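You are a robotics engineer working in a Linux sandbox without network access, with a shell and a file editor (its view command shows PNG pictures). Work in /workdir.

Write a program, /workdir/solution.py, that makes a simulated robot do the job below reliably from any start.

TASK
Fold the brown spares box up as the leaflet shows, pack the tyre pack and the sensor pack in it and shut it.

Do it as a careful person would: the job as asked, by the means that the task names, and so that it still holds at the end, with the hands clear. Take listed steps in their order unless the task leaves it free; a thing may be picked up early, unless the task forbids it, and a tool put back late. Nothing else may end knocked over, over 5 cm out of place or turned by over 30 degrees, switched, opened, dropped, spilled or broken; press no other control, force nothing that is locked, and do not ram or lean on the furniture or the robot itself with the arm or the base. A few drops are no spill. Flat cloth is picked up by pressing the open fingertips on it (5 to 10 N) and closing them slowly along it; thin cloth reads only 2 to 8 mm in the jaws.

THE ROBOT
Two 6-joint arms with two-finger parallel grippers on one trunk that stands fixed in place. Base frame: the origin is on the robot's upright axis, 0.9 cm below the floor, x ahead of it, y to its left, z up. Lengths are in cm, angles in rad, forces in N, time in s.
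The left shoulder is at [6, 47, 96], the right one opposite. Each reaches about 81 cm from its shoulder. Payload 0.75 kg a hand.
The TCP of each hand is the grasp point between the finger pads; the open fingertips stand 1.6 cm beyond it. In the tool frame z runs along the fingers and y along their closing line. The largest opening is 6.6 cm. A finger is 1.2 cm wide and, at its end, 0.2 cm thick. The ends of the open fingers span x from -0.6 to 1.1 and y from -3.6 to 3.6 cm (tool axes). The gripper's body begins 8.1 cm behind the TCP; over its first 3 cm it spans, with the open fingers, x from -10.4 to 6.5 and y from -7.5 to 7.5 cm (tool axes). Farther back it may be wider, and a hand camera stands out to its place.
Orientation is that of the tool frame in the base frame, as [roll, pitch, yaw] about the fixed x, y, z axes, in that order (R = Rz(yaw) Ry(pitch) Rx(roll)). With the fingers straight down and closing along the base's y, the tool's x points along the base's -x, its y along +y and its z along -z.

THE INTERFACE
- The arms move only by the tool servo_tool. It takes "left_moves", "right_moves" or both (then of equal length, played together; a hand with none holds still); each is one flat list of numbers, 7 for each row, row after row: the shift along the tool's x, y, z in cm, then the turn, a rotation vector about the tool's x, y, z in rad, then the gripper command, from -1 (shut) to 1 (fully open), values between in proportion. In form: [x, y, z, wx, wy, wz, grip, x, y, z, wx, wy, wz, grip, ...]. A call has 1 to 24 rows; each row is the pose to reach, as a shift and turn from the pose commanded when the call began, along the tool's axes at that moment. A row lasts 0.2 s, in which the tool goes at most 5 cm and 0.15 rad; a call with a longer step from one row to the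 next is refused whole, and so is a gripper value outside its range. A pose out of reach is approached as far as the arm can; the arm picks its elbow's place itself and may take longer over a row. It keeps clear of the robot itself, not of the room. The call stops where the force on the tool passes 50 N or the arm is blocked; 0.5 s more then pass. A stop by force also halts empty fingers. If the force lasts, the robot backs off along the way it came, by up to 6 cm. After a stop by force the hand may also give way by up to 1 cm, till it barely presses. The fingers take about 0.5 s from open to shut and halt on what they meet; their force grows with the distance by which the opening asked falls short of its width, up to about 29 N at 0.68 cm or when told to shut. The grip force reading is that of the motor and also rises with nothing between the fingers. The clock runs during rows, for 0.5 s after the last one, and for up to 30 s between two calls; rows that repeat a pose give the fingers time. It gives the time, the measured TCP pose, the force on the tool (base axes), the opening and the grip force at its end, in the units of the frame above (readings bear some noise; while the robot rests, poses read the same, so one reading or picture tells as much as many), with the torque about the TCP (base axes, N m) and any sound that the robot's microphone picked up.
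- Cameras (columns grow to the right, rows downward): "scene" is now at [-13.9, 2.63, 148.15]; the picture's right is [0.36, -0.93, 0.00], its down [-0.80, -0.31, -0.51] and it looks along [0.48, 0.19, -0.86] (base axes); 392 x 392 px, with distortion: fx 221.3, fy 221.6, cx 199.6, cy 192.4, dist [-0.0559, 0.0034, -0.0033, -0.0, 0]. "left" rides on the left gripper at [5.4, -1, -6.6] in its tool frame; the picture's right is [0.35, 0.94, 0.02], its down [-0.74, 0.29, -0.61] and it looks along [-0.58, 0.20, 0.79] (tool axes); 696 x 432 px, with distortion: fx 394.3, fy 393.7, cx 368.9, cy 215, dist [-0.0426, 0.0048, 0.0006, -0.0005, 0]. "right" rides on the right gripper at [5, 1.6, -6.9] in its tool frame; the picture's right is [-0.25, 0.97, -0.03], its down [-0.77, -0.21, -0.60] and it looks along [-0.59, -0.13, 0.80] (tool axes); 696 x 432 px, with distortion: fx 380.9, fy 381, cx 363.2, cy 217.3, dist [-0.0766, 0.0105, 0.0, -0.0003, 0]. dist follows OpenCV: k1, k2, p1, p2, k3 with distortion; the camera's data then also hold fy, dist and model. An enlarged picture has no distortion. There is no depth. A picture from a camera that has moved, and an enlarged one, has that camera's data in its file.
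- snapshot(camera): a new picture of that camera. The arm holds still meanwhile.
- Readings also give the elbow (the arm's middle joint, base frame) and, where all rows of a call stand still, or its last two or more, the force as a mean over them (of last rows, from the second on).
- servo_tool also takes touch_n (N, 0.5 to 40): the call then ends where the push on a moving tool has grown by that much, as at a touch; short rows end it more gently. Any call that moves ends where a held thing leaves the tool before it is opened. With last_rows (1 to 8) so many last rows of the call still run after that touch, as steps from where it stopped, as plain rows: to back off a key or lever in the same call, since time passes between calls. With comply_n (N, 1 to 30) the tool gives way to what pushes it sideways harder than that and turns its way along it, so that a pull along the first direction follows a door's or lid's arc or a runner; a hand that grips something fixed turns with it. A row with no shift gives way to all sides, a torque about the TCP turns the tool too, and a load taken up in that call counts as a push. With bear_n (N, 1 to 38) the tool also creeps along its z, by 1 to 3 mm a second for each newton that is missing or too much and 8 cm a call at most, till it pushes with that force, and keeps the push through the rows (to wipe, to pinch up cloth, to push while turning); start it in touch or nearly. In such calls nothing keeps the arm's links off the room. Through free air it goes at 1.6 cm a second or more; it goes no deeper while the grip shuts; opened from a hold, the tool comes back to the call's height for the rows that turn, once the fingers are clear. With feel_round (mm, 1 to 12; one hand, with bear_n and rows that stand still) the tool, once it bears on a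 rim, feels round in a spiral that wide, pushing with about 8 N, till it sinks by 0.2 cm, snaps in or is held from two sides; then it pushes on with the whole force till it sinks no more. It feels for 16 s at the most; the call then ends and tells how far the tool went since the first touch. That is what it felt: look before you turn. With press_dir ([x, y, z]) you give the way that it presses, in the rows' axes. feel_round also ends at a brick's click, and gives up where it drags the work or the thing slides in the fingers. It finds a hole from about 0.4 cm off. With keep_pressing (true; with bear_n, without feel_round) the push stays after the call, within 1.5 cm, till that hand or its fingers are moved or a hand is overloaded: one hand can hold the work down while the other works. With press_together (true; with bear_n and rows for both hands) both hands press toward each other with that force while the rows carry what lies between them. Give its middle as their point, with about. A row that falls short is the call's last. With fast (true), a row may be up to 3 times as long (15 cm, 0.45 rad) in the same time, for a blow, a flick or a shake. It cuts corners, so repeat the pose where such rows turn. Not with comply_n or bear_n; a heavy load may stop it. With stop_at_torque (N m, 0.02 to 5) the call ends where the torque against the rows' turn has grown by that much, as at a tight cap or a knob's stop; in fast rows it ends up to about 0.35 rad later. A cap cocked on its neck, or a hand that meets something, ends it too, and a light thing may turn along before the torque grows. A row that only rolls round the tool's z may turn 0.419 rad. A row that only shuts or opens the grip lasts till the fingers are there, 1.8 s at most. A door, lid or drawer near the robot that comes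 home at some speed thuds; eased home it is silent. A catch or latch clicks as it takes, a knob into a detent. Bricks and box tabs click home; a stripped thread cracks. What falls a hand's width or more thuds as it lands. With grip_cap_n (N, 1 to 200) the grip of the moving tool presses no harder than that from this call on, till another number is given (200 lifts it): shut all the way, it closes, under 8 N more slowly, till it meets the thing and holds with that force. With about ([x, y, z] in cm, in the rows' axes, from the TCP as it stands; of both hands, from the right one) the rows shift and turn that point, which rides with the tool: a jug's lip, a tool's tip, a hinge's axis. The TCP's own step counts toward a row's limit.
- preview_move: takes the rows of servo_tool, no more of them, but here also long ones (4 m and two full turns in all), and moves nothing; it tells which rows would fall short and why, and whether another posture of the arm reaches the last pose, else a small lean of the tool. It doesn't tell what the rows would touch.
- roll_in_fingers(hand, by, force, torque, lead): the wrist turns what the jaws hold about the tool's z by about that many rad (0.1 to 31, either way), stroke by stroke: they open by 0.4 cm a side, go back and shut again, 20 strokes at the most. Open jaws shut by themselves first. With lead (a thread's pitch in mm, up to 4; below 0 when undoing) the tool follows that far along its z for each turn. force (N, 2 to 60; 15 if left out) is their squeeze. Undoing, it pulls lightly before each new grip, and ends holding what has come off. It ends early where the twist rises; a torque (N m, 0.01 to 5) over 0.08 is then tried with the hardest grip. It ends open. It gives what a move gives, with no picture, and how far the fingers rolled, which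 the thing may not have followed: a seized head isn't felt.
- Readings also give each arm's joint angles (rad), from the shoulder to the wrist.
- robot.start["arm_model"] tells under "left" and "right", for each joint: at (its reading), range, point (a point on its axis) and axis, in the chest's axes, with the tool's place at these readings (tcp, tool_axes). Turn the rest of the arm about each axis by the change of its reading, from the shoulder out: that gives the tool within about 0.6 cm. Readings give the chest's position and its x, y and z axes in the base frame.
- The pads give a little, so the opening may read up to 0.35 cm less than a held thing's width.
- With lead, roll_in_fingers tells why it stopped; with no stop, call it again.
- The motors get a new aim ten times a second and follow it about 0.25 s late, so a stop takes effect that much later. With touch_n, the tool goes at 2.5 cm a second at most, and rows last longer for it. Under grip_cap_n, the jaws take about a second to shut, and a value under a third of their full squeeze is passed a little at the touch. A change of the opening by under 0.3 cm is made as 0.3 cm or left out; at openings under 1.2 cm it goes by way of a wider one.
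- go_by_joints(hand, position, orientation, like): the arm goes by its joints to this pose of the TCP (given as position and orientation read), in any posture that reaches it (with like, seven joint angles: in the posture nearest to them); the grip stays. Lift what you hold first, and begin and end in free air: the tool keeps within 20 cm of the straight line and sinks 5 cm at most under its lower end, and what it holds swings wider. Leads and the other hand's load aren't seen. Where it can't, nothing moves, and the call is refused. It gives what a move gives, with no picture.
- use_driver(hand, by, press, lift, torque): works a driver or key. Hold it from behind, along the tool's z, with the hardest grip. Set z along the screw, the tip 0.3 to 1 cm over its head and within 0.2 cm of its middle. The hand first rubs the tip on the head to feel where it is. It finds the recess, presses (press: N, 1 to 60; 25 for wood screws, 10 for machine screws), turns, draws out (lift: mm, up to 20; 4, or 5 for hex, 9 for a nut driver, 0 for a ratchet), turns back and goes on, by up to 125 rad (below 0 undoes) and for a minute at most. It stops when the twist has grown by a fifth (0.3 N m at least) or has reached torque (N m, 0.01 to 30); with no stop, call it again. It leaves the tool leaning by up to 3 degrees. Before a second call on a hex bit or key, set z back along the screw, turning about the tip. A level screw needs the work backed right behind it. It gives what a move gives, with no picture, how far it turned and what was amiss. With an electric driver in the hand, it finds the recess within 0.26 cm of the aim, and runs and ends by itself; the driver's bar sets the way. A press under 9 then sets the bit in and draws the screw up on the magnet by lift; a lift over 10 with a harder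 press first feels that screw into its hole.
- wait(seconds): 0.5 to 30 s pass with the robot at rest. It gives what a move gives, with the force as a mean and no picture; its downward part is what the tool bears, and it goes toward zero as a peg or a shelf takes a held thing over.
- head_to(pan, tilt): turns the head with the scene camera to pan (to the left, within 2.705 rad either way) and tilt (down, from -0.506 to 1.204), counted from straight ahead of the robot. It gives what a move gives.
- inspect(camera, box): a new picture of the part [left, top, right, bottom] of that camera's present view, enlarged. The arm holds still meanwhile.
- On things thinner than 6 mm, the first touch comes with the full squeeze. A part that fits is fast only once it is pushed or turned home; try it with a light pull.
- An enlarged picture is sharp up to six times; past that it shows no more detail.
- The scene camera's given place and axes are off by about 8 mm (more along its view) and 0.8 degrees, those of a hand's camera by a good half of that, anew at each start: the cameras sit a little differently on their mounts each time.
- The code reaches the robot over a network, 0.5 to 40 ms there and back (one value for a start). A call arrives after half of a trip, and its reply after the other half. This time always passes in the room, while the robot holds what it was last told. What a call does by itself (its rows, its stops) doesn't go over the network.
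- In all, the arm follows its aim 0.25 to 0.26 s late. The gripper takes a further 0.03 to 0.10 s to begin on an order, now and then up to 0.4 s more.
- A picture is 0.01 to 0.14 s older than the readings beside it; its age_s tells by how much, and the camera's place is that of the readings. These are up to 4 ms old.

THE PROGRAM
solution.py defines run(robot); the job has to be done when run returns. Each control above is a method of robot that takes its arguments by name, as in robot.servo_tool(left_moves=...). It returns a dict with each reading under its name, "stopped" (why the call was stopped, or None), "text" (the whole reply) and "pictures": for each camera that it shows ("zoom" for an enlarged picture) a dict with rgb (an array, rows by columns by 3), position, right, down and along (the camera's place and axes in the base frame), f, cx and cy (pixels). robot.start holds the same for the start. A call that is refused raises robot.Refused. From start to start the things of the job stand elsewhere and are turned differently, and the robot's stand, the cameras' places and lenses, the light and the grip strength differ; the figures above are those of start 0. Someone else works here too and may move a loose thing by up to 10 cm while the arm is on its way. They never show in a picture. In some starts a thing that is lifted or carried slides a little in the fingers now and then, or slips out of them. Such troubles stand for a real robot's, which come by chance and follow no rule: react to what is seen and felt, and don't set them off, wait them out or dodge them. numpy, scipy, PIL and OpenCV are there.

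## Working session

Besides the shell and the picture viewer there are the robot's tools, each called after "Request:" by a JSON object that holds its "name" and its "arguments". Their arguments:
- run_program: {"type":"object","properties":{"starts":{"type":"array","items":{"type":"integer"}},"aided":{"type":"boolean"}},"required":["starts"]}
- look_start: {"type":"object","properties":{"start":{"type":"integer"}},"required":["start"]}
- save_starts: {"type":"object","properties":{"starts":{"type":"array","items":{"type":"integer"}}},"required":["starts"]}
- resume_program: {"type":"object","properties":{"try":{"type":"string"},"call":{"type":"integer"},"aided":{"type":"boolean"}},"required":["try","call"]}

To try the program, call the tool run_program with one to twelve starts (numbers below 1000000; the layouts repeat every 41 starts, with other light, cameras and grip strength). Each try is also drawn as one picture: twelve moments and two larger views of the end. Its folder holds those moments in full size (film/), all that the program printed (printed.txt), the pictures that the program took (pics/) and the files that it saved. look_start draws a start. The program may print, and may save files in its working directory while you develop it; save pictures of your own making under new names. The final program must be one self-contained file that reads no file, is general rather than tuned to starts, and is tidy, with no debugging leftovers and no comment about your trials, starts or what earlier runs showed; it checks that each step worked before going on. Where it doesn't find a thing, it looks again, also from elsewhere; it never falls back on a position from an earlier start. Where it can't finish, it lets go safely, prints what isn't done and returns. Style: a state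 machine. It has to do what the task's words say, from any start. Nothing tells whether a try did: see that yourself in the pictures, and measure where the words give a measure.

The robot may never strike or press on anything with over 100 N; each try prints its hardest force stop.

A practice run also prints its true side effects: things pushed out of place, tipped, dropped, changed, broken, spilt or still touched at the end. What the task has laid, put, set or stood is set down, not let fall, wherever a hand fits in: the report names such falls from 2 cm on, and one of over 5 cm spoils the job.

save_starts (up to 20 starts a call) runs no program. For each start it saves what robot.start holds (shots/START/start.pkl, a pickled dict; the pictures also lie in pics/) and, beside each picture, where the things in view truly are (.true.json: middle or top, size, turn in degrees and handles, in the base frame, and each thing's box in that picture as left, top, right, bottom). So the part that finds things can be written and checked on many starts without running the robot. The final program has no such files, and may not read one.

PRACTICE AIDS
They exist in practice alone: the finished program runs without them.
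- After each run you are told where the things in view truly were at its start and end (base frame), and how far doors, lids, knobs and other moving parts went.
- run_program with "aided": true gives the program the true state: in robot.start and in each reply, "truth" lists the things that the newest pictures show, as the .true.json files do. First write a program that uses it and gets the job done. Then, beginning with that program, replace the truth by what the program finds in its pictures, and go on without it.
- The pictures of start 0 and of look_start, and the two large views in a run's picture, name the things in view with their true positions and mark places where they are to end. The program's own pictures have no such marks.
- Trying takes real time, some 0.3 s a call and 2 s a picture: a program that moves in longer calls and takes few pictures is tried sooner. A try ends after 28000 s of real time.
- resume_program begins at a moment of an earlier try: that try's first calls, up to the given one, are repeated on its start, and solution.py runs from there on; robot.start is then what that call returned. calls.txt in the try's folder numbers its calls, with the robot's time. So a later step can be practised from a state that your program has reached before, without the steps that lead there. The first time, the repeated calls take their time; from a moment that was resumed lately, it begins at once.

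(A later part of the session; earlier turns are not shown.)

```bash
cd /workdir; cat src/i_plan.py; cat dev/x2.py; cat dev/z_dev.py; cat dev/q; ls runs | tail -20
```

```text
# ---------------------------------------------------------------- where to work

COMFORT = 2.5
SHIFT_COST = 6.0
IMPOSSIBLE = 100.0
PACK_ROOM = 12.0
EASY_REACH = 56.0
CALIBRATED_RANGE = 12.0


@dataclass(frozen=True)
class Fold:
    """A stage of the folding: its scripts, the angles it leaves, and a point the card swings out to."""
    scripts: object
    leaves: dict
    swing: tuple = (0, 0, 0)


def folds_in_order():
    folds = {'lid': Fold(lid_scripts, {'lid': 33, 'flap': 0})}
    for side in ('far', 'near'):
        folds[f'{side} side lift'] = Fold(partial(side_lift_scripts, side),
                                          {f'{side} side': 30, f'{side} wing': 14, 'lid': 27},
                                          (16 * ACROSS[side], 26, 0))
    for side in ('far', 'near'):
        folds[f'{side} side'] = Fold(partial(side_scripts, side),
                                     {f'{side} side': 87, f'{side} back ear': -5, f'{side} front ear': -5})
    for end, side in itertools.product(('back', 'front'), ACROSS):
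        folds[f'{side} {end} ear'] = Fold(partial(ear_scripts, side, end), {f'{side} {end} ear': 88})
    folds['front wall lift'] = Fold(front_lift_scripts, {'front wall': 20, 'lid': 27})
    folds['front'] = Fold(front_scripts, {'front wall': 22, 'wall top': 54})
    folds['roll'] = Fold(roll_scripts, {'front wall': 90, 'wall top': 81, 'inner wall': 99})
    folds['lock'] = Fold(lock_scripts, {'wall top': 81, 'inner wall': 99})
    for side in ACROSS:
        folds[f'{side} wing lift'] = Fold(partial(wing_lift_scripts, side), {f'{side} wing': 27})
    for side in ACROSS:
        folds[f'{side} wing'] = Fold(partial(wing_scripts, side), {f'{side} wing': 94, 'lid': 8})
    folds['back wall lift'] = Fold(back_lift_scripts, {'back wall': 28, 'lid': 28})
    folds['flap'] = Fold(flap_scripts, {'back wall': 17, 'lid': 29, 'flap': 54})
    folds['back wall'] = Fold(back_wall_scripts, {'back wall': 47, 'lid': 35})
    folds['shut'] = Fold(shut_scripts, {'back wall': 90, 'lid': 90, 'flap': 88})
    return folds


FOLDS = folds_in_order()


def script_margin(script, room, places):
    """How many cm a script has to spare with its frame at each of the places."""
    origins, turns = stacked(places)
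    margin = np.full(len(places), np.inf)
    for hand in SIDE:
        keys = {tuple(np.round(np.r_[key.p / (0.7, 2, 2), 6 * key.R[:, 2]])): key
                for key in keys_of(script, hand)}
        if keys:
            tips, R = stacked(keys.values())
            margin = np.minimum(margin, room.hand_margin(
                hand, origins[:, None] + tips @ np.swapaxes(turns, 1, 2), turns[:, None] @ R))
    return margin


def short_of(needed, distance):
    return np.maximum(needed - distance, 0)


def unease(margin):
    return np.clip(COMFORT - margin, 0, 20) ** 2 + IMPOSSIBLE * (margin < 0)


def script_costs(scripts, room, places):
    return np.array([unease(script_margin(script, room, places)) + 0.25 * rank
                     for rank, script in enumerate(scripts)])


def best_script(scripts, room, place=BASE):
    """The script that suits the place best, in the base frame, or None if none can be done."""
    scripts = list(scripts)
    costs = script_costs(scripts, room, [place])[:, 0]
    return placed(scripts[costs.argmin()], place) if costs.min() < IMPOSSIBLE else None


def sparing(box, scripts):
    """Those scripts in which the grippers' bodies keep off the box."""
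    card, faces = box.rims()[0][::2], ConvexHull(HAND_HULL).equations
    return (script for script in scripts
            if all((((card - key.p) @ key.R) @ faces[:, :3].T + faces[:, 3]).max(1).min() > 0
                   for hand in SIDE for key in keys_of(script, hand)))


def table_used(box, script):
    """Points in the box frame where the card or the hands come low enough to meet a pack."""
    hands = [key.p + np.r_[HAND_HULL, np.outer((0.5, -0.5), key.opening * EY)] @ key.R.T
             for hand in SIDE for key in keys_of(script, hand)]
    points = np.concatenate([box.rims()[0], *hands])
    return points[points[:, 2] < PACK_HEIGHT + 1]


class Planner:
    """Chooses places for the box where the arms reach and the leaflet and the platform are clear."""

    def __init__(self, room):
        self.room = room
        self.places = [Frame.level(x, y, room.height, yaw) for x, y, yaw in itertools.product(
            np.arange(30, 47, 1.25), np.arange(-16, 13, 2), np.arange(-24, 25, 6))]
        self.shapes, self.areas, self.scripts, box = {}, {}, {}, Box(BASE)
        for name, fold in FOLDS.items():
            self.scripts[name] = list(fold.scripts(box.angles))
            self.areas[name] = hull_of(table_used(box, self.scripts[name][0]))
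            before, box = box, box.folded(fold.leaves)
            self.shapes[name] = np.r_[[fold.swing], before.rims()[0], box.rims()[0]][::8]
        self.costs = {name: self.cost(name, self.places) for name in FOLDS}

    def cost(self, name, places):
        origins, turns = stacked(places)

        def placed(points):
            return origins[:, None] + points @ np.swapaxes(turns, 1, 2)

        resting = placed(np.array(list(itertools.product((-8, 8), (-14, 28), (0,)))))
        fits = np.minimum(self.room.off_leaflet(placed(self.shapes[name])).min(1) - 1,
                          depth_inside(self.room.table, resting).min(1) + 3)
        front = placed(self.shapes[name][:, 1].min() * EY)[:, 0]
        crowding = 0.1 * np.maximum(PACK_ROOM - depth_inside(self.room.table, front), 0)
        return script_costs(self.scripts[name], self.room, places).min(0) + unease(fits) + crowding

    def place_for(self, names, box, shifts_in_a_row):
        """Where the box should lie for the first of these folds, with few shifts for all of them."""
        total = np.zeros(len(self.places) + 1)
        for name in reversed(names):
            total = (np.r_[self.costs[name], self.cost(name, [box.place])]
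                     + np.minimum(total, total.min() + SHIFT_COST))
        distances = vec(*map(box.place.distance, self.places))
        total[:-1] += SHIFT_COST + shifts_in_a_row ** 2 / 2 + 0.03 * distances
        if box.is_flat():
            off_best = vec(*map(self.places[total[:-1].argmin()].distance, self.places + [box.place]))
            total += 0.5 * short_of(off_best, CALIBRATED_RANGE - 4)
            total[:-1] += [0.1 * min(TOWING_MISS, *(towing_miss(box.place, place, tow) for tow in TOWS)) ** 2
                           for place in self.places]
        for index in np.argsort(total):
            if index == len(self.places) or self.can_slide(box, self.places[index]):
                return (self.places + [box.place])[index]

    def can_slide(self, box, goal):
        shape = box.place.local(box.rims()[0][::4])
        gaps = [self.room.off_leaflet(place(shape)).min() for place in way_between(box.place, goal, 8)]
        return min(gaps) >= min(gaps[0], 2) - 0.1

    def area_for(self, names, places):
        """The outline on the table that these folds need free, with the box at all of these places."""
        outline = np.pad(np.concatenate([self.areas[name] for name in names]), ((0, 0), (0, 1)))
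        return hull_of(np.concatenate([place(outline) for place in places]))


@dataclass
class Clearing:
    """Chooses spots for a pack: off the areas that the work needs now and later, and in easy reach."""
    room: Room
    box: Box
    pack: Pack
    others: list
    area: np.ndarray
    later_area: np.ndarray

    def hindrance(self, spots):
        half = self.pack.size[0] / 2
        return (3 * short_of(2.5 + half, -depth_inside(self.area, spots))
                + 0.6 * short_of(3 + half, -depth_inside(self.later_area, spots)))

    def way_costs(self, spots):
        """What going straight to each spot costs, and how near to the box each way passes."""
        room, start = self.room, self.pack.place.p
        ways = start + np.multiply.outer(np.linspace(0.1, 1, 10), spots - start)
        off_box = -depth_inside(hull_of(self.box.rims()[0]), ways)
        cost = (0.1 * norm(spots - start) + 5 * short_of(5, depth_inside(room.table, spots))
                + 5 * short_of(min(8, room.off_leaflet(start)), room.off_leaflet(ways).min(0))
                + 0.5 * short_of(4, off_box.min(0)))
        for other in self.others:
            cost += (2 * short_of(10, norm(spots - other.place.p))
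                     + 0.7 * short_of(8, norm(ways - other.place.p).min(0)))
        return cost, off_box

    def seats_to_carry_to(self):
        spots = level_grid((28.5, 66), (-56, 8), self.room.height, 1.5).reshape(-1, 3)
        spots = spots[norm(spots - self.pack.place.p) > 2]
        reach = reach_to('right', spots)
        stretch = 0.3 * short_of(reach, 48) + 2 * short_of(reach, 63)
        best = spots[np.argsort(self.way_costs(spots)[0] + self.hindrance(spots) + stretch)[:15:3]]
        return [Frame.level(*spot, bearing(spot - shoulder('right'))) for spot in best]

    def spots_to_push_to(self):
        """The best spot in each direction that is any good; from there the pack can be carried on."""
        start = self.pack.place.p
        directions = np.array([turn(EZ, angle) @ EX for angle in range(0, 360, 12)])[:, None]
        spots, behind = start + directions * np.arange(5, 35, 1.5)[:, None], -6 * directions
        cost, off_box = self.way_costs(spots)
        stretch = np.min([np.maximum(reach_to(hand, start + behind) - 3, reach_to(hand, spots + behind))
                          for hand in SIDE], 0)
        cost += (np.minimum(self.hindrance(spots), 4) + 2 * short_of(reach_to('right', spots), EASY_REACH)
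                 + 3 * short_of(7, off_box[-1]) + 5 * short_of(7, depth_inside(self.room.table, spots))
                 + 3 * short_of(stretch, 70) + IMPOSSIBLE * (off_box.min(0) < np.minimum(off_box[0], 0)))
        for other in self.others:
            cost += 5 * short_of(3, -depth_inside(hull_of(other.corners()), start + behind))
        return [spots[way, cost[way].argmin()] for way in np.argsort(cost.min(1))
                if cost[way].min() < cost.min() + 40]


def _more(s,r):
    DEV.note=('extra',); b=s.box
    for n in DEV.ex:
        if tname(n) not in DEV.seen and 'ear' not in n or n==s.fold_name: s.rig.look_at(b.frames[n](PANELS[n].outline),5)
_wrap(Job,'see_box',before=lambda s:setattr(DEV,'ex',list(s.expected)),after=_more)

# ======== development wrapper ========
import builtins, pickle, time, traceback
np.set_printoptions(precision=2, suppress=True, linewidth=170)
_OUT = open('out.txt', 'w')
def print(*a): builtins.print('#%d' % DEV.n, re.sub(r' \(the readings are.*', '', ' '.join(map(str, a))), file=_OUT, flush=True)
class Halt(BaseException): pass
class DEV: states = {}; resume = None; until = None; film = (); halt = False; n = 0; t = 0; T = {}; log = []; seen = []; rig = None; job = None; note = ('',)
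class Spy:
    def __init__(s, robot):
        s._r = robot; s.start = robot.start; s.Refused = robot.Refused; s._keep('start', robot.start)
    def _keep(s, name, r):
        DEV.t = r.get('t', DEV.t)
        for t in r.get('truth', []): DEV.T[t['name']] = t
        DEV.seen = [t['name'] for t in r.get('truth', [])]
        x = [l for l in r['text'].split('\n') if l and not l.startswith(('t:', 'left_', 'right_', 'chest', 'head', 'truth', 'left joints', 'right joints'))]
        x = [l for l in x if 'held thing' not in l and not l.startswith(('stops so far', 'stopped in'))]
        if x and not r['pictures']: print('  MSG', str(x)[:200])
        if r['pictures'] and name != 'start':
            pics = {}
            for c, p in r['pictures'].items():
                pics[c] = dict(p); pics[c]['rgb'] = cv2.imencode('.png', np.asarray(p['rgb'], np.uint8))[1]
            rig = DEV.rig; job = DEV.job
            DEV.log.append(dict(n=DEV.n, pics=pics, T=dict(DEV.T), seen=DEV.seen, note=DEV.note,
                readings={k: v for k, v in rig.readings.items() if k not in ('pictures', 'truth', 'arm_model')},
                se2=(rig.scene_error.p, rig.scene_error.R), cc=dict(rig.card_colours), cal={h: (a.zero_errors, a.camera_error) for h, a in rig.arms.items()},
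                box=job and job.box and (job.box.place.p, job.box.place.yaw, dict(job.box.angles))))
    def __getattr__(s, name):
        def f(**k):
            DEV.n += 1
            try: r = getattr(s._r, name)(**k)
            except s.Refused:
                if 'like' in k: print('refused', k['hand'], DEV.rig.arms[k['hand']].read_joints, np.delete(k['like'], 2))
                raise
            s._keep(name, r); return r
        return f
_init = Rig.__init__
def _i(s, robot): DEV.rig = s; _init(s, robot)
Rig.__init__ = _i
def true_place():
    t = DEV.T['brown spares box']; c = vec(*t['centre'][:2]); a = []
    for n, (u, v) in (('lid flap', (0, 30.2)), ('left lid wing', (-8.2, 22.08)), ('right lid wing', (8.2, 22.08)), ('lid', (0, 13.95))):
        x = DEV.T.get('brown spares box ' + n)
        if x and x['name'] in DEV.seen and abs(x['pivot'][2] - t['centre'][2]) < .3: a.append((bearing(vec(*x['pivot'][:2]) - c) - bearing((u, v)), v * v))
    yaw = np.average([x[0] for x in a], weights=[x[1] for x in a]) if a else t['yaw']
    return Frame.level(*c, (t['centre'][2] + sum(t['foot_top_z'])) / 3 - .15, float(np.clip(yaw, t['yaw'] - .5, t['yaw'] + .5)))
SHORT = {'near side': 'nS', 'far side': 'fS', 'near back ear': 'nB', 'far back ear': 'fB', 'near front ear': 'nF', 'far front ear': 'fF', 'front wall': 'FW', 'wall top': 'WT', 'inner wall': 'IW', 'near wing': 'nW', 'far wing': 'fW', 'flap': 'FL', 'back wall': 'BW', 'lid': 'LID'}
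def tname(n): return 'brown spares box ' + n.replace('near', 'left').replace('far', 'right').replace('wing', 'lid wing').replace('flap', 'lid flap')
def true_angles(): return {n: DEV.T[tname(n)]['now'] for n in SHORT if tname(n) in DEV.T}
_run = globals().get('run')
def run(robot):
    t0 = time.time()
    try: (globals().get('main') or _run)(Spy(robot))
    except Halt: pass
    except Exception: print(traceback.format_exc(limit=-4)[-900:])
    print('sim %.0f real %.0f cpu %.0f' % (DEV.t, time.time() - t0, time.process_time()))
    pickle.dump(DEV.log, open('log.pkl', 'wb')); pickle.dump(DEV.states, open('states.pkl', 'wb'))

def _wrap(cls, name, before=None, after=None):
    f = getattr(cls, name)
    def g(s, *a, **k):
        if before: before(s)
        r = f(s, *a, **k)
        if after: after(s, r)
        return r
    g.__name__ = name; setattr(cls, name, g)
DEV.last = {}; DEV.off = None; DEV.place = None
def _cal(s, r):
    if s.planner and DEV.T:
        DEV.off = s.box.place @ true_place().inverse(); print('cal', true_place().change_to(s.box.place)[[0, 1, 2, 5]])
    if s.planner: print('leaflet', s.rig.room.leaflet.p[:2].round(), round(s.rig.room.leaflet.yaw))
def _dec(s, r):
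    T = true_angles() if DEV.T else {}; o = []
    for n, k in SHORT.items():
        a = s.box.angles[n]; t = T.get(n, a); l = DEV.last.get(n, (0, 0))
        if abs(a - l[0]) > 4 or abs(t - l[1]) > 4: DEV.last[n] = (a, t); o.append('%s=%.0f' % (k, a) + ('(%.0f)' % t if abs(a - t) > 3.5 else ''))
    p = s.box.place
    if DEV.place is None or p.distance(DEV.place) > .5: o.append('at %.1f %.1f %.0f' % (*p.p[:2], p.yaw))
    DEV.place = p
    if DEV.off:
        e = (DEV.off @ true_place()).change_to(p)[[0, 1, 5]]
        if abs(e[:2]).max() > .35 or abs(e[2]) > 1: o.append('ERR%s' % e)
    nm = r and r.__name__
    print(*o, '>', {'fold': s.fold_name, 'shift': s.goal and 'shift %.0f %.0f %.0f' % (*s.goal.p[:2], s.goal.yaw)}.get(nm) or '%s %s' % (nm, s.pack_name in s.packs and (s.pack_name[0] + str(s.packs[s.pack_name].place.p[:2].round()))))
_wrap(Job, '__init__', after=lambda s, r: setattr(DEV, 'job', s))
_wrap(Job, 'calibrate', after=_cal); _wrap(Job, 'decide', after=_dec)
for _n in ('survey', 'calibrate', 'see_box', 'see_packs', 'check_box_unmoved', 'check_pack_unmoved'):
    _wrap(Job, _n, before=lambda s, n=_n: setattr(DEV, 'note', (n, s.fold_name, s.pack_name, dict(s.expected))))


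def _f(f): return f and (f.p, f.R)
def save_state(s):
    r = s.rig
    DEV.states[DEV.n] = pickle.dumps(dict(arms={h: (a.zero_errors, a.camera_error) for h, a in r.arms.items()}, se2=_f(r.scene_error), cc=r.card_colours, pan=s.pan,
        room=(r.room.height, r.room.table, _f(r.room.leaflet)), box=(_f(s.box.place), s.box.angles), clicks=r.clicks, locked=s.locked,
        packs={n: (_f(p.place), p.size) for n, p in s.packs.items()}, tries=dict(s.tries), off=_f(DEV.off), T=DEV.T,
        creasing={n: vars(c) for n, c in s.creasing.items()}))
def load_state(s):
    d = pickle.loads(DEV.resume); r = s.rig; DEV.resume = None
    for h, a in r.arms.items(): a.zero_errors, a.camera_error = d['arms'][h]
    s.pan = d.get('pan', .15); r.card_colours = d.get('cc', dict(scene=(.31, -.35), left=(.25, -.35), right=(.1, -.35))); r.room = Room(*d['room'][:2], Frame(*d['room'][2])); s.box = Box(Frame(*d['box'][0]), d['box'][1])
    r.clicks = d['clicks']; s.locked = d['locked']; s.packs = {n: Pack(Frame(*f), z) for n, (f, z) in d['packs'].items()}
    DEV.off = d['off'] and Frame(*d['off']); DEV.T = {**d['T'], **DEV.T}
    c = r.look_around().camera; r.scene_error = Frame(*d['se2']) if 'se2' in d else c.inverse() @ Frame(*d['se']) @ c; r.overview.camera @= r.scene_error
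    s.planner = Planner(r.room); s.calibrated_at = s.box.place
    return s.look
_survey = Job.survey
def survey(s): return load_state(s) if DEV.resume else _survey(s)
Job.survey = survey
def _until(s, r):
    if DEV.until and DEV.until(s): raise Halt
_wrap(Job, 'decide', before=save_state, after=_until)
def shot(s, tag='', box=None):
    DEV.note = ('film', tag); j = DEV.job
    s.look_at(j.box.place(np.array(DEV.view or [[-12, -17, 0], [12, 14, 7]], float)), 0)
    T = true_angles(); o = []
    for n, k in SHORT.items():
        if n in T and abs(T[n] - DEV.shown.get(n, j.box.angles[n])) > 1.5: DEV.shown[n] = T[n]; o.append('%s=%.0f' % (k, T[n]))
    if DEV.off:
        e = j.box.place.change_to(DEV.off @ true_place())[[0, 1, 5]]
        if abs(e - DEV.shown.get('e', 0)).max() > .35: o.append('moved%s' % e.round(1)); DEV.shown['e'] = e
    for h, a in s.arms.items():
        if a.key and not s.is_parked(h) and h[0] in tag:
            o.append('%s d%s F%s' % (h[0], ((s.tips(h).p - a.key.p) @ j.box.place.R).round(1), (vec(*s.readings[h + '_force']) @ j.box.place.R).round().astype(int)) + (' w%.1f' % s.tips(h).opening) * (h == 'right'))
    print('   ', *o)
DEV.view = None; DEV.shown = {}; DEV.rows = 24
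_follow = Rig.follow
def follow(s, step):
    global ROWS_PER_CALL
    on = DEV.job.planner and (DEV.state in DEV.film or DEV.state == 'fold' and DEV.job.fold_name in DEV.film)
    if not on: return _follow(s, step)
    ROWS_PER_CALL = DEV.rows; c = s.call
    def call(name, **k):
        r = c(name, **k)
        if name == 'servo_tool' and (DEV.only is None or DEV.only in step.paths) and min(DEV.job.box.place.local(s.tips(h).p)[2] for h in step.paths) < DEV.below: shot(s, ''.join(h[0] for h in step.paths))
        return r
    s.call = call
    try: _follow(s, step)
    finally: del s.call; ROWS_PER_CALL = 24
Rig.follow = follow; DEV.only = None; DEV.below = 8
_ct = Job.count_try
def count_try(s, state):
    DEV.state = state; DEV.shown = {}
    if state == 'recover' and DEV.halt: shot(s.rig, 'lr'); raise Halt
    _ct(s, state)
Job.count_try = count_try
#!/bin/bash
# q n 'sed start pattern': compact trace
cd /workdir; dev/o $1 0 >/dev/null
for r in $(ls -d runs/* | tail -$1); do echo == $r; sed -n "/$2/,\$p" $r/out.txt | sed 's/l d\[[^]]*\] F\[[^]]*\]//; s/ [nf][FWB]=[-0-9()]*//g; s/  */ /g' | cut -c1-150; done
123_start60
124_start54
125_start60
126_start60
127_start60
128_start54
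129_start100
129_start88
129_start89
129_start90
129_start91
129_start92
129_start93
129_start94
129_start96
129_start98
130_start92
131_start89
132_start92
133_start89
```

```bash
cd /workdir; dev/rs 129_start92 115 "DEV.until=lambda s: s.box.angles['lid']>14" x2.py
```

```text
/workdir/runs/129_start92
```

Request:
{"name": "resume_program", "arguments": {"try": "129_start92", "call": 115, "aided": true}}

```text
start 92: the program ran to its end; ended at 308 s after 118 calls; force stops 0; side effects: none; picture: runs/134_start92/film.png
truly, at the start (base frame, cm): brown spares box middle [27.5, 10.9, 73.6], turned 4.0 degrees; tyre pack middle [39.8, -25.6, 74.3], turned -67.0 degrees; brown spares box inside top [27.5, 11.1, 73.7], turned 4.0 degrees; sensor pack middle [52.7, -5.4, 74.4], turned 99.0 degrees; brown spares box right side middle [38.8, 11.8, 73.6], turned to -0.0 degrees (shut 90.0, open 0.0); brown spares box right front ear middle [39.6, 0.5, 73.6], turned to -0.0 degrees (shut 90.0, open 0.0); brown spares box front wall middle [28.4, -0.4, 73.6], turned to -0.0 degrees (shut 90.0, open 0.0); brown spares box wall top middle [28.6, -3.4, 73.6], turned to -0.0 degrees (shut 90.0, open 0.0); brown spares box inner wall middle [28.8, -6.3, 73.6], turned to -0.0 degrees (shut 90.0, open 0.0); brown spares box right back ear middle [37.9, 23.0, 73.6], turned to 0.0 degrees (shut 90.0, open 0.0); brown spares box back wall middle [26.7, 22.2, 73.6], turned to -0.0 degrees (shut 90.0, open 0.0); spares box leaflet middle [59.6, 25.7, 86.7], turned -85.0 degrees; brown spares box right lid wing middle [36.1, 34.1, 73.6], turned to 0.0 degrees (shut 90.0, open 0.0); brown spares box lid middle [25.9, 33.0, 73.6], turned to 0.0 degrees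 (shut 90.0, open 0.0)
truly, at the end (base frame, cm): brown spares box middle [37.8, -14.1, 73.6], turned 2.0 degrees; tyre pack middle [28.3, -39.7, 74.3], turned -162.0 degrees; brown spares box inside top [37.8, -14.0, 73.7], turned 2.0 degrees; sensor pack middle [60.2, -32.5, 74.4], turned 15.0 degrees; brown spares box inner wall middle [38.3, -31.4, 73.6], turned to 0.0 degrees (shut 90.0, open 0.0); brown spares box wall top middle [38.2, -28.4, 73.6], turned to 0.0 degrees (shut 90.0, open 0.0); brown spares box left front ear middle [26.8, -25.7, 73.6], turned to 0.0 degrees (shut 90.0, open 0.0); brown spares box front wall middle [38.1, -25.4, 73.6], turned to -0.0 degrees (shut 90.0, open 0.0); brown spares box lid flap middle [37.0, 15.5, 83.0], turned to 24.2 degrees (shut 90.0, open 0.0); brown spares box right front ear middle [49.4, -25.1, 73.6], turned to 0.0 degrees (shut 90.0, open 0.0); spares box leaflet middle [59.6, 25.7, 86.7], turned -85.0 degrees; brown spares box left side middle [26.5, -14.4, 73.6], turned to 0.0 degrees (shut 90.0, open 0.0)
truly, parts that move: brown spares box right side turns from 90 (shut) to 0 (open) degrees: -0 at the start, -0 to -0 on the way, 0 at the end; brown spares box right front ear turns from 90 (shut) to 0 (open) degrees: -0 at the start, -0 to -0 on the way, 0 at the end; brown spares box front wall turns from 90 (shut) to 0 (open) degrees: -0 at the start, -0 to -0 on the way, -0 at the end; brown spares box wall top turns from 90 (shut) to 0 (open) degrees: -0 at the start, -0 to -0 on the way, 0 at the end; brown spares box inner wall turns from 90 (shut) to 0 (open) degrees: -0 at the start, -0 to -0 on the way, 0 at the end; brown spares box right back ear turns from 90 (shut) to 0 (open) degrees: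 0 at the start, 0 to 0 on the way, 0 at the end; brown spares box back wall turns from 90 (shut) to 0 (open) degrees: -0 at the start, -0 to -0 on the way, -0 at the end; brown spares box right lid wing turns from 90 (shut) to 0 (open) degrees: 0 at the start, 0 to 0 on the way, 0 at the end
```

```bash
cd /workdir; dev/o 1 40; dev/rs 129_start89 115 "DEV.until=lambda s: s.box.angles['lid']>14" x2.py
```

```text
== 134_start92
#119 at 27.4 10.9 5 > shift 38 -14 6
#136 at 37.6 -13.8 2 > calibrate t[ 28. -40.]
#210 cal [-0.15  0.04  0.03  0.2 ]
#210 leaflet [50. 25.] 4
#213 > lid
#233 FL=26 LID=27 > shift 40 -16 18
#233 sim 307 real 171 cpu 25
/workdir/runs/129_start89
```

Request:
{"name": "resume_program", "arguments": {"try": "129_start89", "call": 115, "aided": true}}

```text
start 89: the program ran to its end; ended at 652 s after 378 calls; force stops 0; side effects: none; picture: runs/135_start89/film.png
truly, at the start (base frame, cm): brown spares box middle [35.3, 15.5, 74.2], turned 11.0 degrees; tyre pack middle [34.1, -19.6, 74.9], turned 132.0 degrees; brown spares box inside top [35.2, 15.7, 74.4], turned 11.0 degrees; sensor pack middle [41.0, -7.2, 75.0], turned -6.0 degrees; brown spares box right side middle [46.4, 17.6, 74.2], turned to -0.0 degrees (shut 90.0, open 0.0); brown spares box back wall middle [33.1, 26.6, 74.2], turned to -0.0 degrees (shut 90.0, open 0.0); brown spares box right back ear middle [44.3, 28.6, 74.2], turned to 0.0 degrees (shut 90.0, open 0.0); spares box leaflet middle [61.4, 24.3, 87.4], turned -74.0 degrees; brown spares box front wall middle [37.4, 4.4, 74.2], turned to -0.0 degrees (shut 90.0, open 0.0); brown spares box left side middle [24.1, 13.4, 74.2], turned to -0.0 degrees (shut 90.0, open 0.0); brown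 spares box right front ear middle [48.5, 6.5, 74.2], turned to -0.0 degrees (shut 90.0, open 0.0); brown spares box left back ear middle [22.1, 24.4, 74.2], turned to 0.0 degrees (shut 90.0, open 0.0); brown spares box lid middle [31.1, 37.2, 74.2], turned to 0.0 degrees (shut 90.0, open 0.0); brown spares box right lid wing middle [41.2, 39.5, 74.2], turned to 0.0 degrees (shut 90.0, open 0.0); brown spares box wall top middle [37.9, 1.4, 74.2], turned to -0.0 degrees (shut 90.0, open 0.0); brown spares box left front ear middle [26.2, 2.3, 74.2], turned to -0.0 degrees (shut 90.0, open 0.0)
truly, at the end (base frame, cm): brown spares box middle [41.7, -17.6, 74.2], turned 29.0 degrees; tyre pack middle [60.6, -36.2, 74.9], turned 11.0 degrees; brown spares box inside top [41.6, -17.4, 74.4], turned 29.0 degrees; sensor pack middle [29.5, -38.6, 75.0], turned 20.0 degrees; brown spares box left front ear middle [37.3, -32.9, 74.2], turned to 0.0 degrees (shut 90.0, open 0.0); brown spares box inner wall middle [50.1, -32.7, 74.2], turned to 0.0 degrees (shut 90.0, open 0.0); brown spares box wall top middle [48.6, -30.1, 74.2], turned to 0.0 degrees (shut 90.0, open 0.0); brown spares box left side middle [31.8, -23.0, 74.2], turned to 0.0 degrees (shut 90.0, open 0.0); brown spares box front wall middle [47.2, -27.5, 74.2], turned to 0.0 degrees (shut 90.0, open 0.0); spares box leaflet middle [61.4, 24.3, 87.4], turned -74.0 degrees
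truly, parts that move: brown spares box right side turns from 90 (shut) to 0 (open) degrees: -0 at the start, -0 to -0 on the way, 0 at the end; brown spares box back wall turns from 90 (shut) to 0 (open) degrees: -0 at the start, -0 to -0 on the way, -0 at the end; brown spares box right back ear turns from 90 (shut) to 0 (open) degrees: 0 at the start, 0 to 0 on the way, 0 at the end; brown spares box front wall turns from 90 (shut) to 0 (open) degrees: -0 at the start, -0 to -0 on the way, 0 at the end; brown spares box left side turns from 90 (shut) to 0 (open) degrees: -0 at the start, -0 to -0 on the way, 0 at the end; brown spares box right front ear turns from 90 (shut) to 0 (open) degrees: -0 at the start, -0 to -0 on the way, 0 at the end; brown spares box left back ear turns from 90 (shut) to 0 (open) degrees: 0 at the start, 0 to 0 on the way, 0 at the end; brown spares box lid turns from 90 (shut) to 0 (open) degrees: 0 at the start, 0 to 0.1 on the way, 0 at the end
```

```bash
cd /workdir; dev/o 1 40
```

```text
== 135_start89
#119 at 35.5 15.9 11 > shift 40 -16 18
#136 at 39.5 -15.7 29 > shift 42 -16 24
#151 at 42.1 -17.7 30 > calibrate t[ 61. -35.]
#226 cal [0.71 0.27 0.29 0.16]
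#226 leaflet [53. 23.] 16
#229 > lid
#250 > shift 41 -16 18
#265 > shift 41 -16 18
#280 > shift 41 -16 18
#295 > shift 41 -16 18
#310 > lid
#331 > shift 41 -16 18
#346 > shift 41 -16 18
#361 > shift 41 -16 18
#376 > shift 41 -16 18
#391 > lid
#412 > shift 41 -16 18
#427 > shift 41 -16 18
#442 > shift 41 -16 18
#457 > shift 41 -16 18
#472 > lid
#493 FL=-4(1) > shift 41 -16 18
#493 Stopped, because "shift" was tried too often. Not done: lid, far side lift, near side lift, far side, near side, near back ear, far back ear, near front ear, far front ear, front wall lift, front, roll, lock, near w
#493 sim 651 real 470 cpu 41
```

View /workdir/runs/135_start89/film.png

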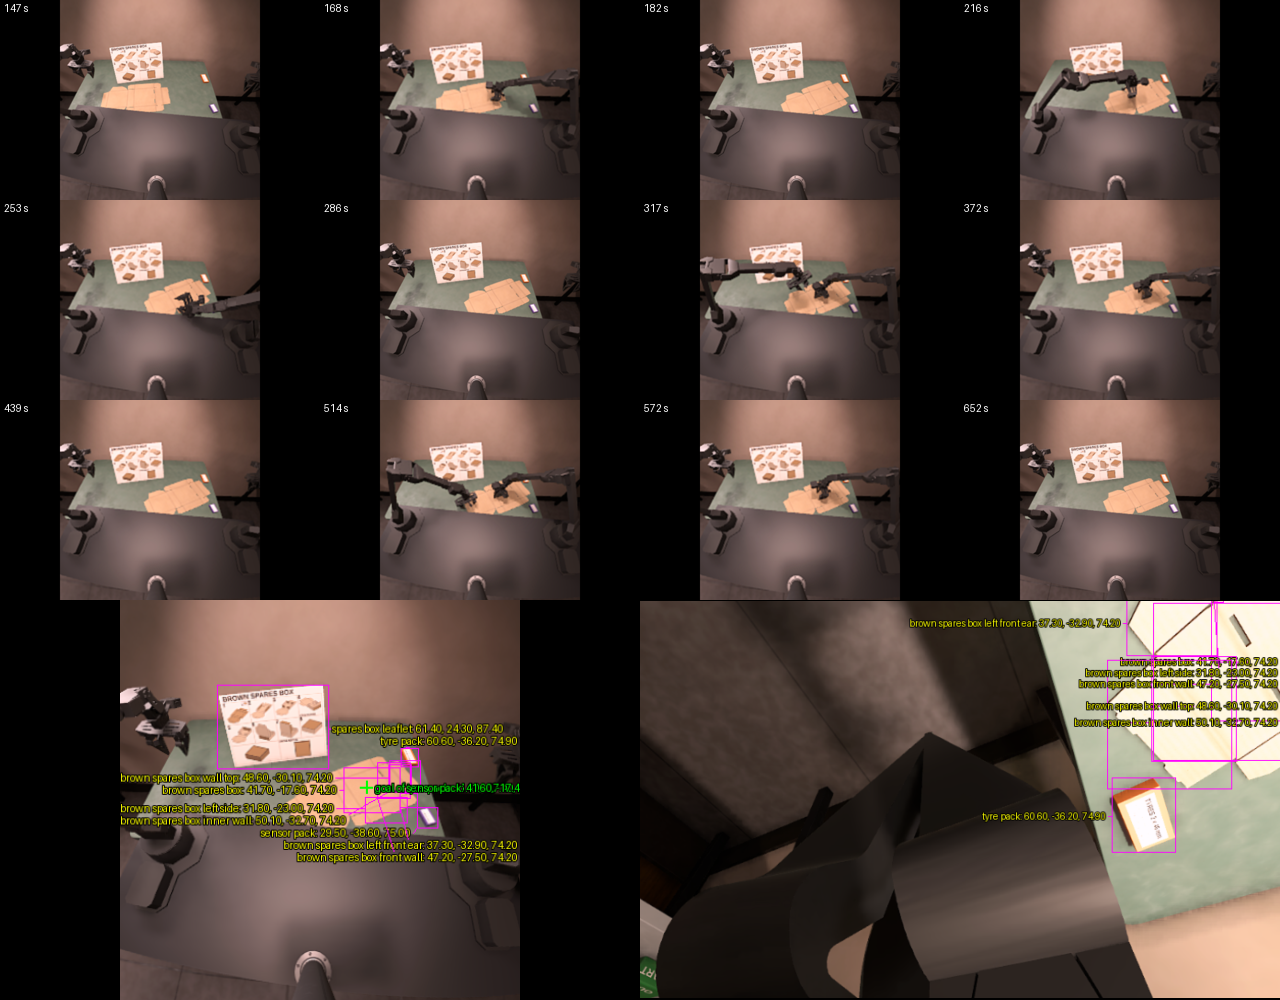

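```bash
cd /workdir; cat src/c_box.py | sed -n 1,75p
```

```text
# ---------------------------------------------------------------- the box

CARD = 0.3
HALF_BASE = 8.65
SIDE_HEIGHT = 5.27
EAR_HINGE = 8.3
WALL_HEIGHT = 5.3
WALL_TOP = 0.68
INNER_WALL = 5.02
LID_LENGTH = 16.25
HALF_LID = 8.2
WING_WIDTH = 4.42
LID_HINGE = HALF_BASE + WALL_HEIGHT
FLAP_WIDTH = 4.3
TABS = 2
SLOTS = vec(-4.74, -7.94, CARD), vec(4.74, -7.94, CARD)
BLANK_MIDDLE = vec(0, 6.7, CARD)
ACROSS = {'near': -1, 'far': 1}
ALONG = {'front': -1, 'back': 1}


@dataclass(frozen=True)
class Panel:
    """A panel as it lies in the flat blank. Its outline begins and ends on its crease."""
    parent: str
    outward: np.ndarray
    outline: np.ndarray

    def rim(self, spacing=0.35):
        """Points along the outline in the middle of the card, and the outline's direction."""
        points, directions = [], []
        for a, b in zip(self.outline[:-1], self.outline[1:]):
            length = norm(b - a)
            for reach in np.arange(0.3, length - 0.25, spacing):
                points.append(a + (b - a) * reach / length)
                directions.append((b - a) / length)
        return np.array(points), np.array(directions)


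def cut_blank():
    def panel(parent, outward, corners, flip=(1, 1)):
        return Panel(parent, outward, np.c_[np.array(corners) * flip, [CARD / 2] * len(corners)])

    def mirrored(*half):
        return [*half, *((-u, v) for u, v in reversed(half))]

    panels = {
        'base': panel('', EY, mirrored((8.65, -8.65), (8.65, 8.65))),
        'front wall': panel('base', -EY, mirrored((8.77, -8.65), (8.77, -13.97))),
        'wall top': panel('front wall', -EY, mirrored((8.35, -13.97), (8.35, -14.65))),
        'inner wall': panel('wall top', -EY, mirrored(
            (8.35, -14.65), (8.08, -19.67), (6.5, -19.67), (6.3, -19.97), (3.2, -19.97),
            (3, -19.67))),
        'back wall': panel('base', EY, mirrored((8.62, 8.65), (8.62, 13.95))),
        'lid': panel('back wall', EY, mirrored((8.2, 13.95), (8.2, 30.2))),
        'flap': panel('lid', EY, mirrored((7.67, 30.2), (6.5, 34.5))),
    }
    for side, s in ACROSS.items():
        panels[f'{side} side'] = panel(
            'base', s * EX, [(8.65, -8.3), (13.92, -8.3), (13.92, 8.3), (8.65, 8.3)], (s, 1))
        panels[f'{side} wing'] = panel(
            'lid', s * EX, [(8.2, 29.4), (12.62, 27.7), (12.62, 19.45), (11.1, 16.5),
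                            (10, 15.35), (9.15, 14.75), (8.2, 14.55)], (s, 1))
        for end, e in ALONG.items():
            panels[f'{side} {end} ear'] = panel(
                f'{side} side', e * EY,
                [(8.97, 8.3), (8.97, 14.25), (12.75, 14.25), (13.73, 12.35), (13.73, 8.3)], (s, e))
    return panels


PANELS = cut_blank()
RIMS = {name: panel.rim() for name, panel in PANELS.items()}
CHART_CELLS, CHART_CORNER = 25, vec(-15, -21)
```

```bash
cd /workdir; sed -n 1,6p runs/135_start89/calls.txt; grep -n "" runs/135_start89/calls.txt | sed -n 108,125p;  dev/rs 135_start89 229 "DEV.film=('lid',); DEV.only='left'; DEV.below=9; DEV.rows=4; DEV.view=[[-12,22,0],[12,42,9]]; DEV.until=lambda s: s.tries['lid']>0" x2.py
```

```text
1 1.6 s go_by_joints
2 3.6 s go_by_joints
3 4.8 s head_to
4 4.8 s snapshot
5 5.8 s inspect
6 6.1 s snapshot
108:108 142.2 s servo_tool
109:109 144.6 s servo_tool
110:110 145.9 s go_by_joints
111:111 145.9 s inspect
112:112 146.4 s inspect
113:113 146.5 s inspect
114:114 146.6 s inspect
115:115 146.6 s inspect
116:116 146.6 s snapshot
117:117 153.5 s inspect
118:118 153.9 s inspect
119:119 154.1 s inspect
120:120 156.7 s go_by_joints
121:121 158.0 s servo_tool
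122:122 159.5 s servo_tool
123:123 159.5 s inspect
124:124 160.5 s servo_tool
125:125 164.0 s servo_tool
/workdir/runs/135_start89
```

Request:
{"name": "resume_program", "arguments": {"try": "135_start89", "call": 229, "aided": true}}

```text
start 89: the program ran to its end; ended at 354 s after 60 calls; force stops 0; side effects: none; picture: runs/136_start89/film.png
truly, at the start (base frame, cm): brown spares box middle [35.3, 15.5, 74.2], turned 11.0 degrees; tyre pack middle [34.1, -19.6, 74.9], turned 132.0 degrees; brown spares box inside top [35.2, 15.7, 74.4], turned 11.0 degrees; sensor pack middle [41.0, -7.2, 75.0], turned -6.0 degrees; brown spares box right side middle [46.4, 17.6, 74.2], turned to -0.0 degrees (shut 90.0, open 0.0); brown spares box back wall middle [33.1, 26.6, 74.2], turned to -0.0 degrees (shut 90.0, open 0.0); brown spares box right back ear middle [44.3, 28.6, 74.2], turned to 0.0 degrees (shut 90.0, open 0.0); spares box leaflet middle [61.4, 24.3, 87.4], turned -74.0 degrees; brown spares box front wall middle [37.4, 4.4, 74.2], turned to -0.0 degrees (shut 90.0, open 0.0); brown spares box left side middle [24.1, 13.4, 74.2], turned to -0.0 degrees (shut 90.0, open 0.0); brown spares box right front ear middle [48.5, 6.5, 74.2], turned to -0.0 degrees (shut 90.0, open 0.0); brown spares box left back ear middle [22.1, 24.4, 74.2], turned to 0.0 degrees (shut 90.0, open 0.0); brown spares box lid middle [31.1, 37.2, 74.2], turned to 0.0 degrees (shut 90.0, open 0.0); brown spares box right lid wing middle [41.2, 39.5, 74.2], turned to 0.0 degrees (shut 90.0, open 0.0); brown spares box wall top middle [37.9, 1.4, 74.2], turned to -0.0 degrees (shut 90.0, open 0.0); brown spares box left front ear middle [26.2, 2.3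, 74.2], turned to -0.0 degrees (shut 90.0, open 0.0)
truly, at the end (base frame, cm): brown spares box middle [41.5, -18.2, 74.2], turned 30.0 degrees; tyre pack middle [60.6, -36.2, 74.9], turned 11.0 degrees; brown spares box inside top [41.4, -18.1, 74.4], turned 30.0 degrees; sensor pack middle [29.5, -38.6, 75.0], turned 20.0 degrees; brown spares box left front ear middle [37.2, -33.6, 74.2], turned to 0.0 degrees (shut 90.0, open 0.0); brown spares box inner wall middle [50.0, -33.2, 74.2], turned to -0.0 degrees (shut 90.0, open 0.0); brown spares box left side middle [31.7, -23.8, 74.2], turned to 0.0 degrees (shut 90.0, open 0.0); brown spares box wall top middle [48.6, -30.7, 74.2], turned to 0.0 degrees (shut 90.0, open 0.0); brown spares box front wall middle [47.1, -28.1, 74.2], turned to -0.0 degrees (shut 90.0, open 0.0); spares box leaflet middle [61.4, 24.3, 87.4], turned -74.0 degrees; brown spares box left back ear middle [26.1, -14.0, 74.2], turned to 0.0 degrees (shut 90.0, open 0.0)
truly, parts that move: brown spares box right side turns from 90 (shut) to 0 (open) degrees: -0 at the start, -0 to -0 on the way, 0 at the end; brown spares box back wall turns from 90 (shut) to 0 (open) degrees: -0 at the start, -0 to -0 on the way, -0 at the end; brown spares box right back ear turns from 90 (shut) to 0 (open) degrees: 0 at the start, 0 to 0 on the way, 0 at the end; brown spares box front wall turns from 90 (shut) to 0 (open) degrees: -0 at the start, -0 to -0 on the way, -0 at the end; brown spares box left side turns from 90 (shut) to 0 (open) degrees: -0 at the start, -0 to -0 on the way, 0 at the end; brown spares box right front ear turns from 90 (shut) to 0 (open) degrees: -0 at the start, -0 to -0 on the way, 0 at the end; brown spares box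 left back ear turns from 90 (shut) to 0 (open) degrees: 0 at the start, 0 to 0 on the way, 0 at the end; brown spares box lid turns from 90 (shut) to 0 (open) degrees: 0 at the start, 0 to 3.8 on the way, 0 at the end
```

```bash
cd /workdir; dev/o 1 60; dev/f 136 4 300 "0:12"
```

```text
== 136_start89
#233 at 42.0 -17.6 30 > lid
#242     l d[-0.1 -0.1  1.7] F[-1 -1  3]
#244     l d[-0.1  0.2 -0.1] F[ 1 -1  4]
#246     l d[-0.1 -0.1  0. ] F[0 8 3]
#248     l d[-0.1  0.2 -0.3] F[ 0 -7  9]
#250     l d[-0.1 -1.2 -3.6] F[-1 14 -2] r d[-0.1  0.2  0. ] F[-4 -7 23] w0.0
#252     LID=4 l d[-0.2 -1.3 -2.4] F[-1 10 -8] r d[-0.1  0.2  0. ] F[-3 -4 23] w0.0
#254     LID=0 l d[ 0.1 -2.8  0.6] F[ 0 11  1] r d[-0.1  0.2  0. ] F[ 0 -4 23] w0.0
#256     l d[ 0.1 -3.5  2.6] F[ 0 12  1] r d[-0.1  0.2  0. ] F[-4 -3 24] w0.0
#258     l d[ 0.2 -4.5  4.7] F[-1 12  2] r d[-0.1  0.2  0. ] F[-5 -4 23] w0.0
#260     l d[ 0.  -0.4  6. ] F[  0 -10  -2] r d[-0.1  0.2  0. ] F[ 8  2 25] w0.0
#262     l d[-0.  -0.   2.1] F[  1 -10  -4] r d[-0.1  0.1 -0. ] F[ 8  3 25] w0.0
#264     l d[-0.  -0.  -0.1] F[ 1 -2  4] r d[-0.1  0.1 -0. ] F[ 9  3 25] w0.0
#266     l d[  0.   11.2 -16.4] F[-1  8  3]
#268     l d[ -0.   10.5 -12.3] F[ 0  0 -7]
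#289 > lid
#289 sim 353 real 65 cpu 10
12
```

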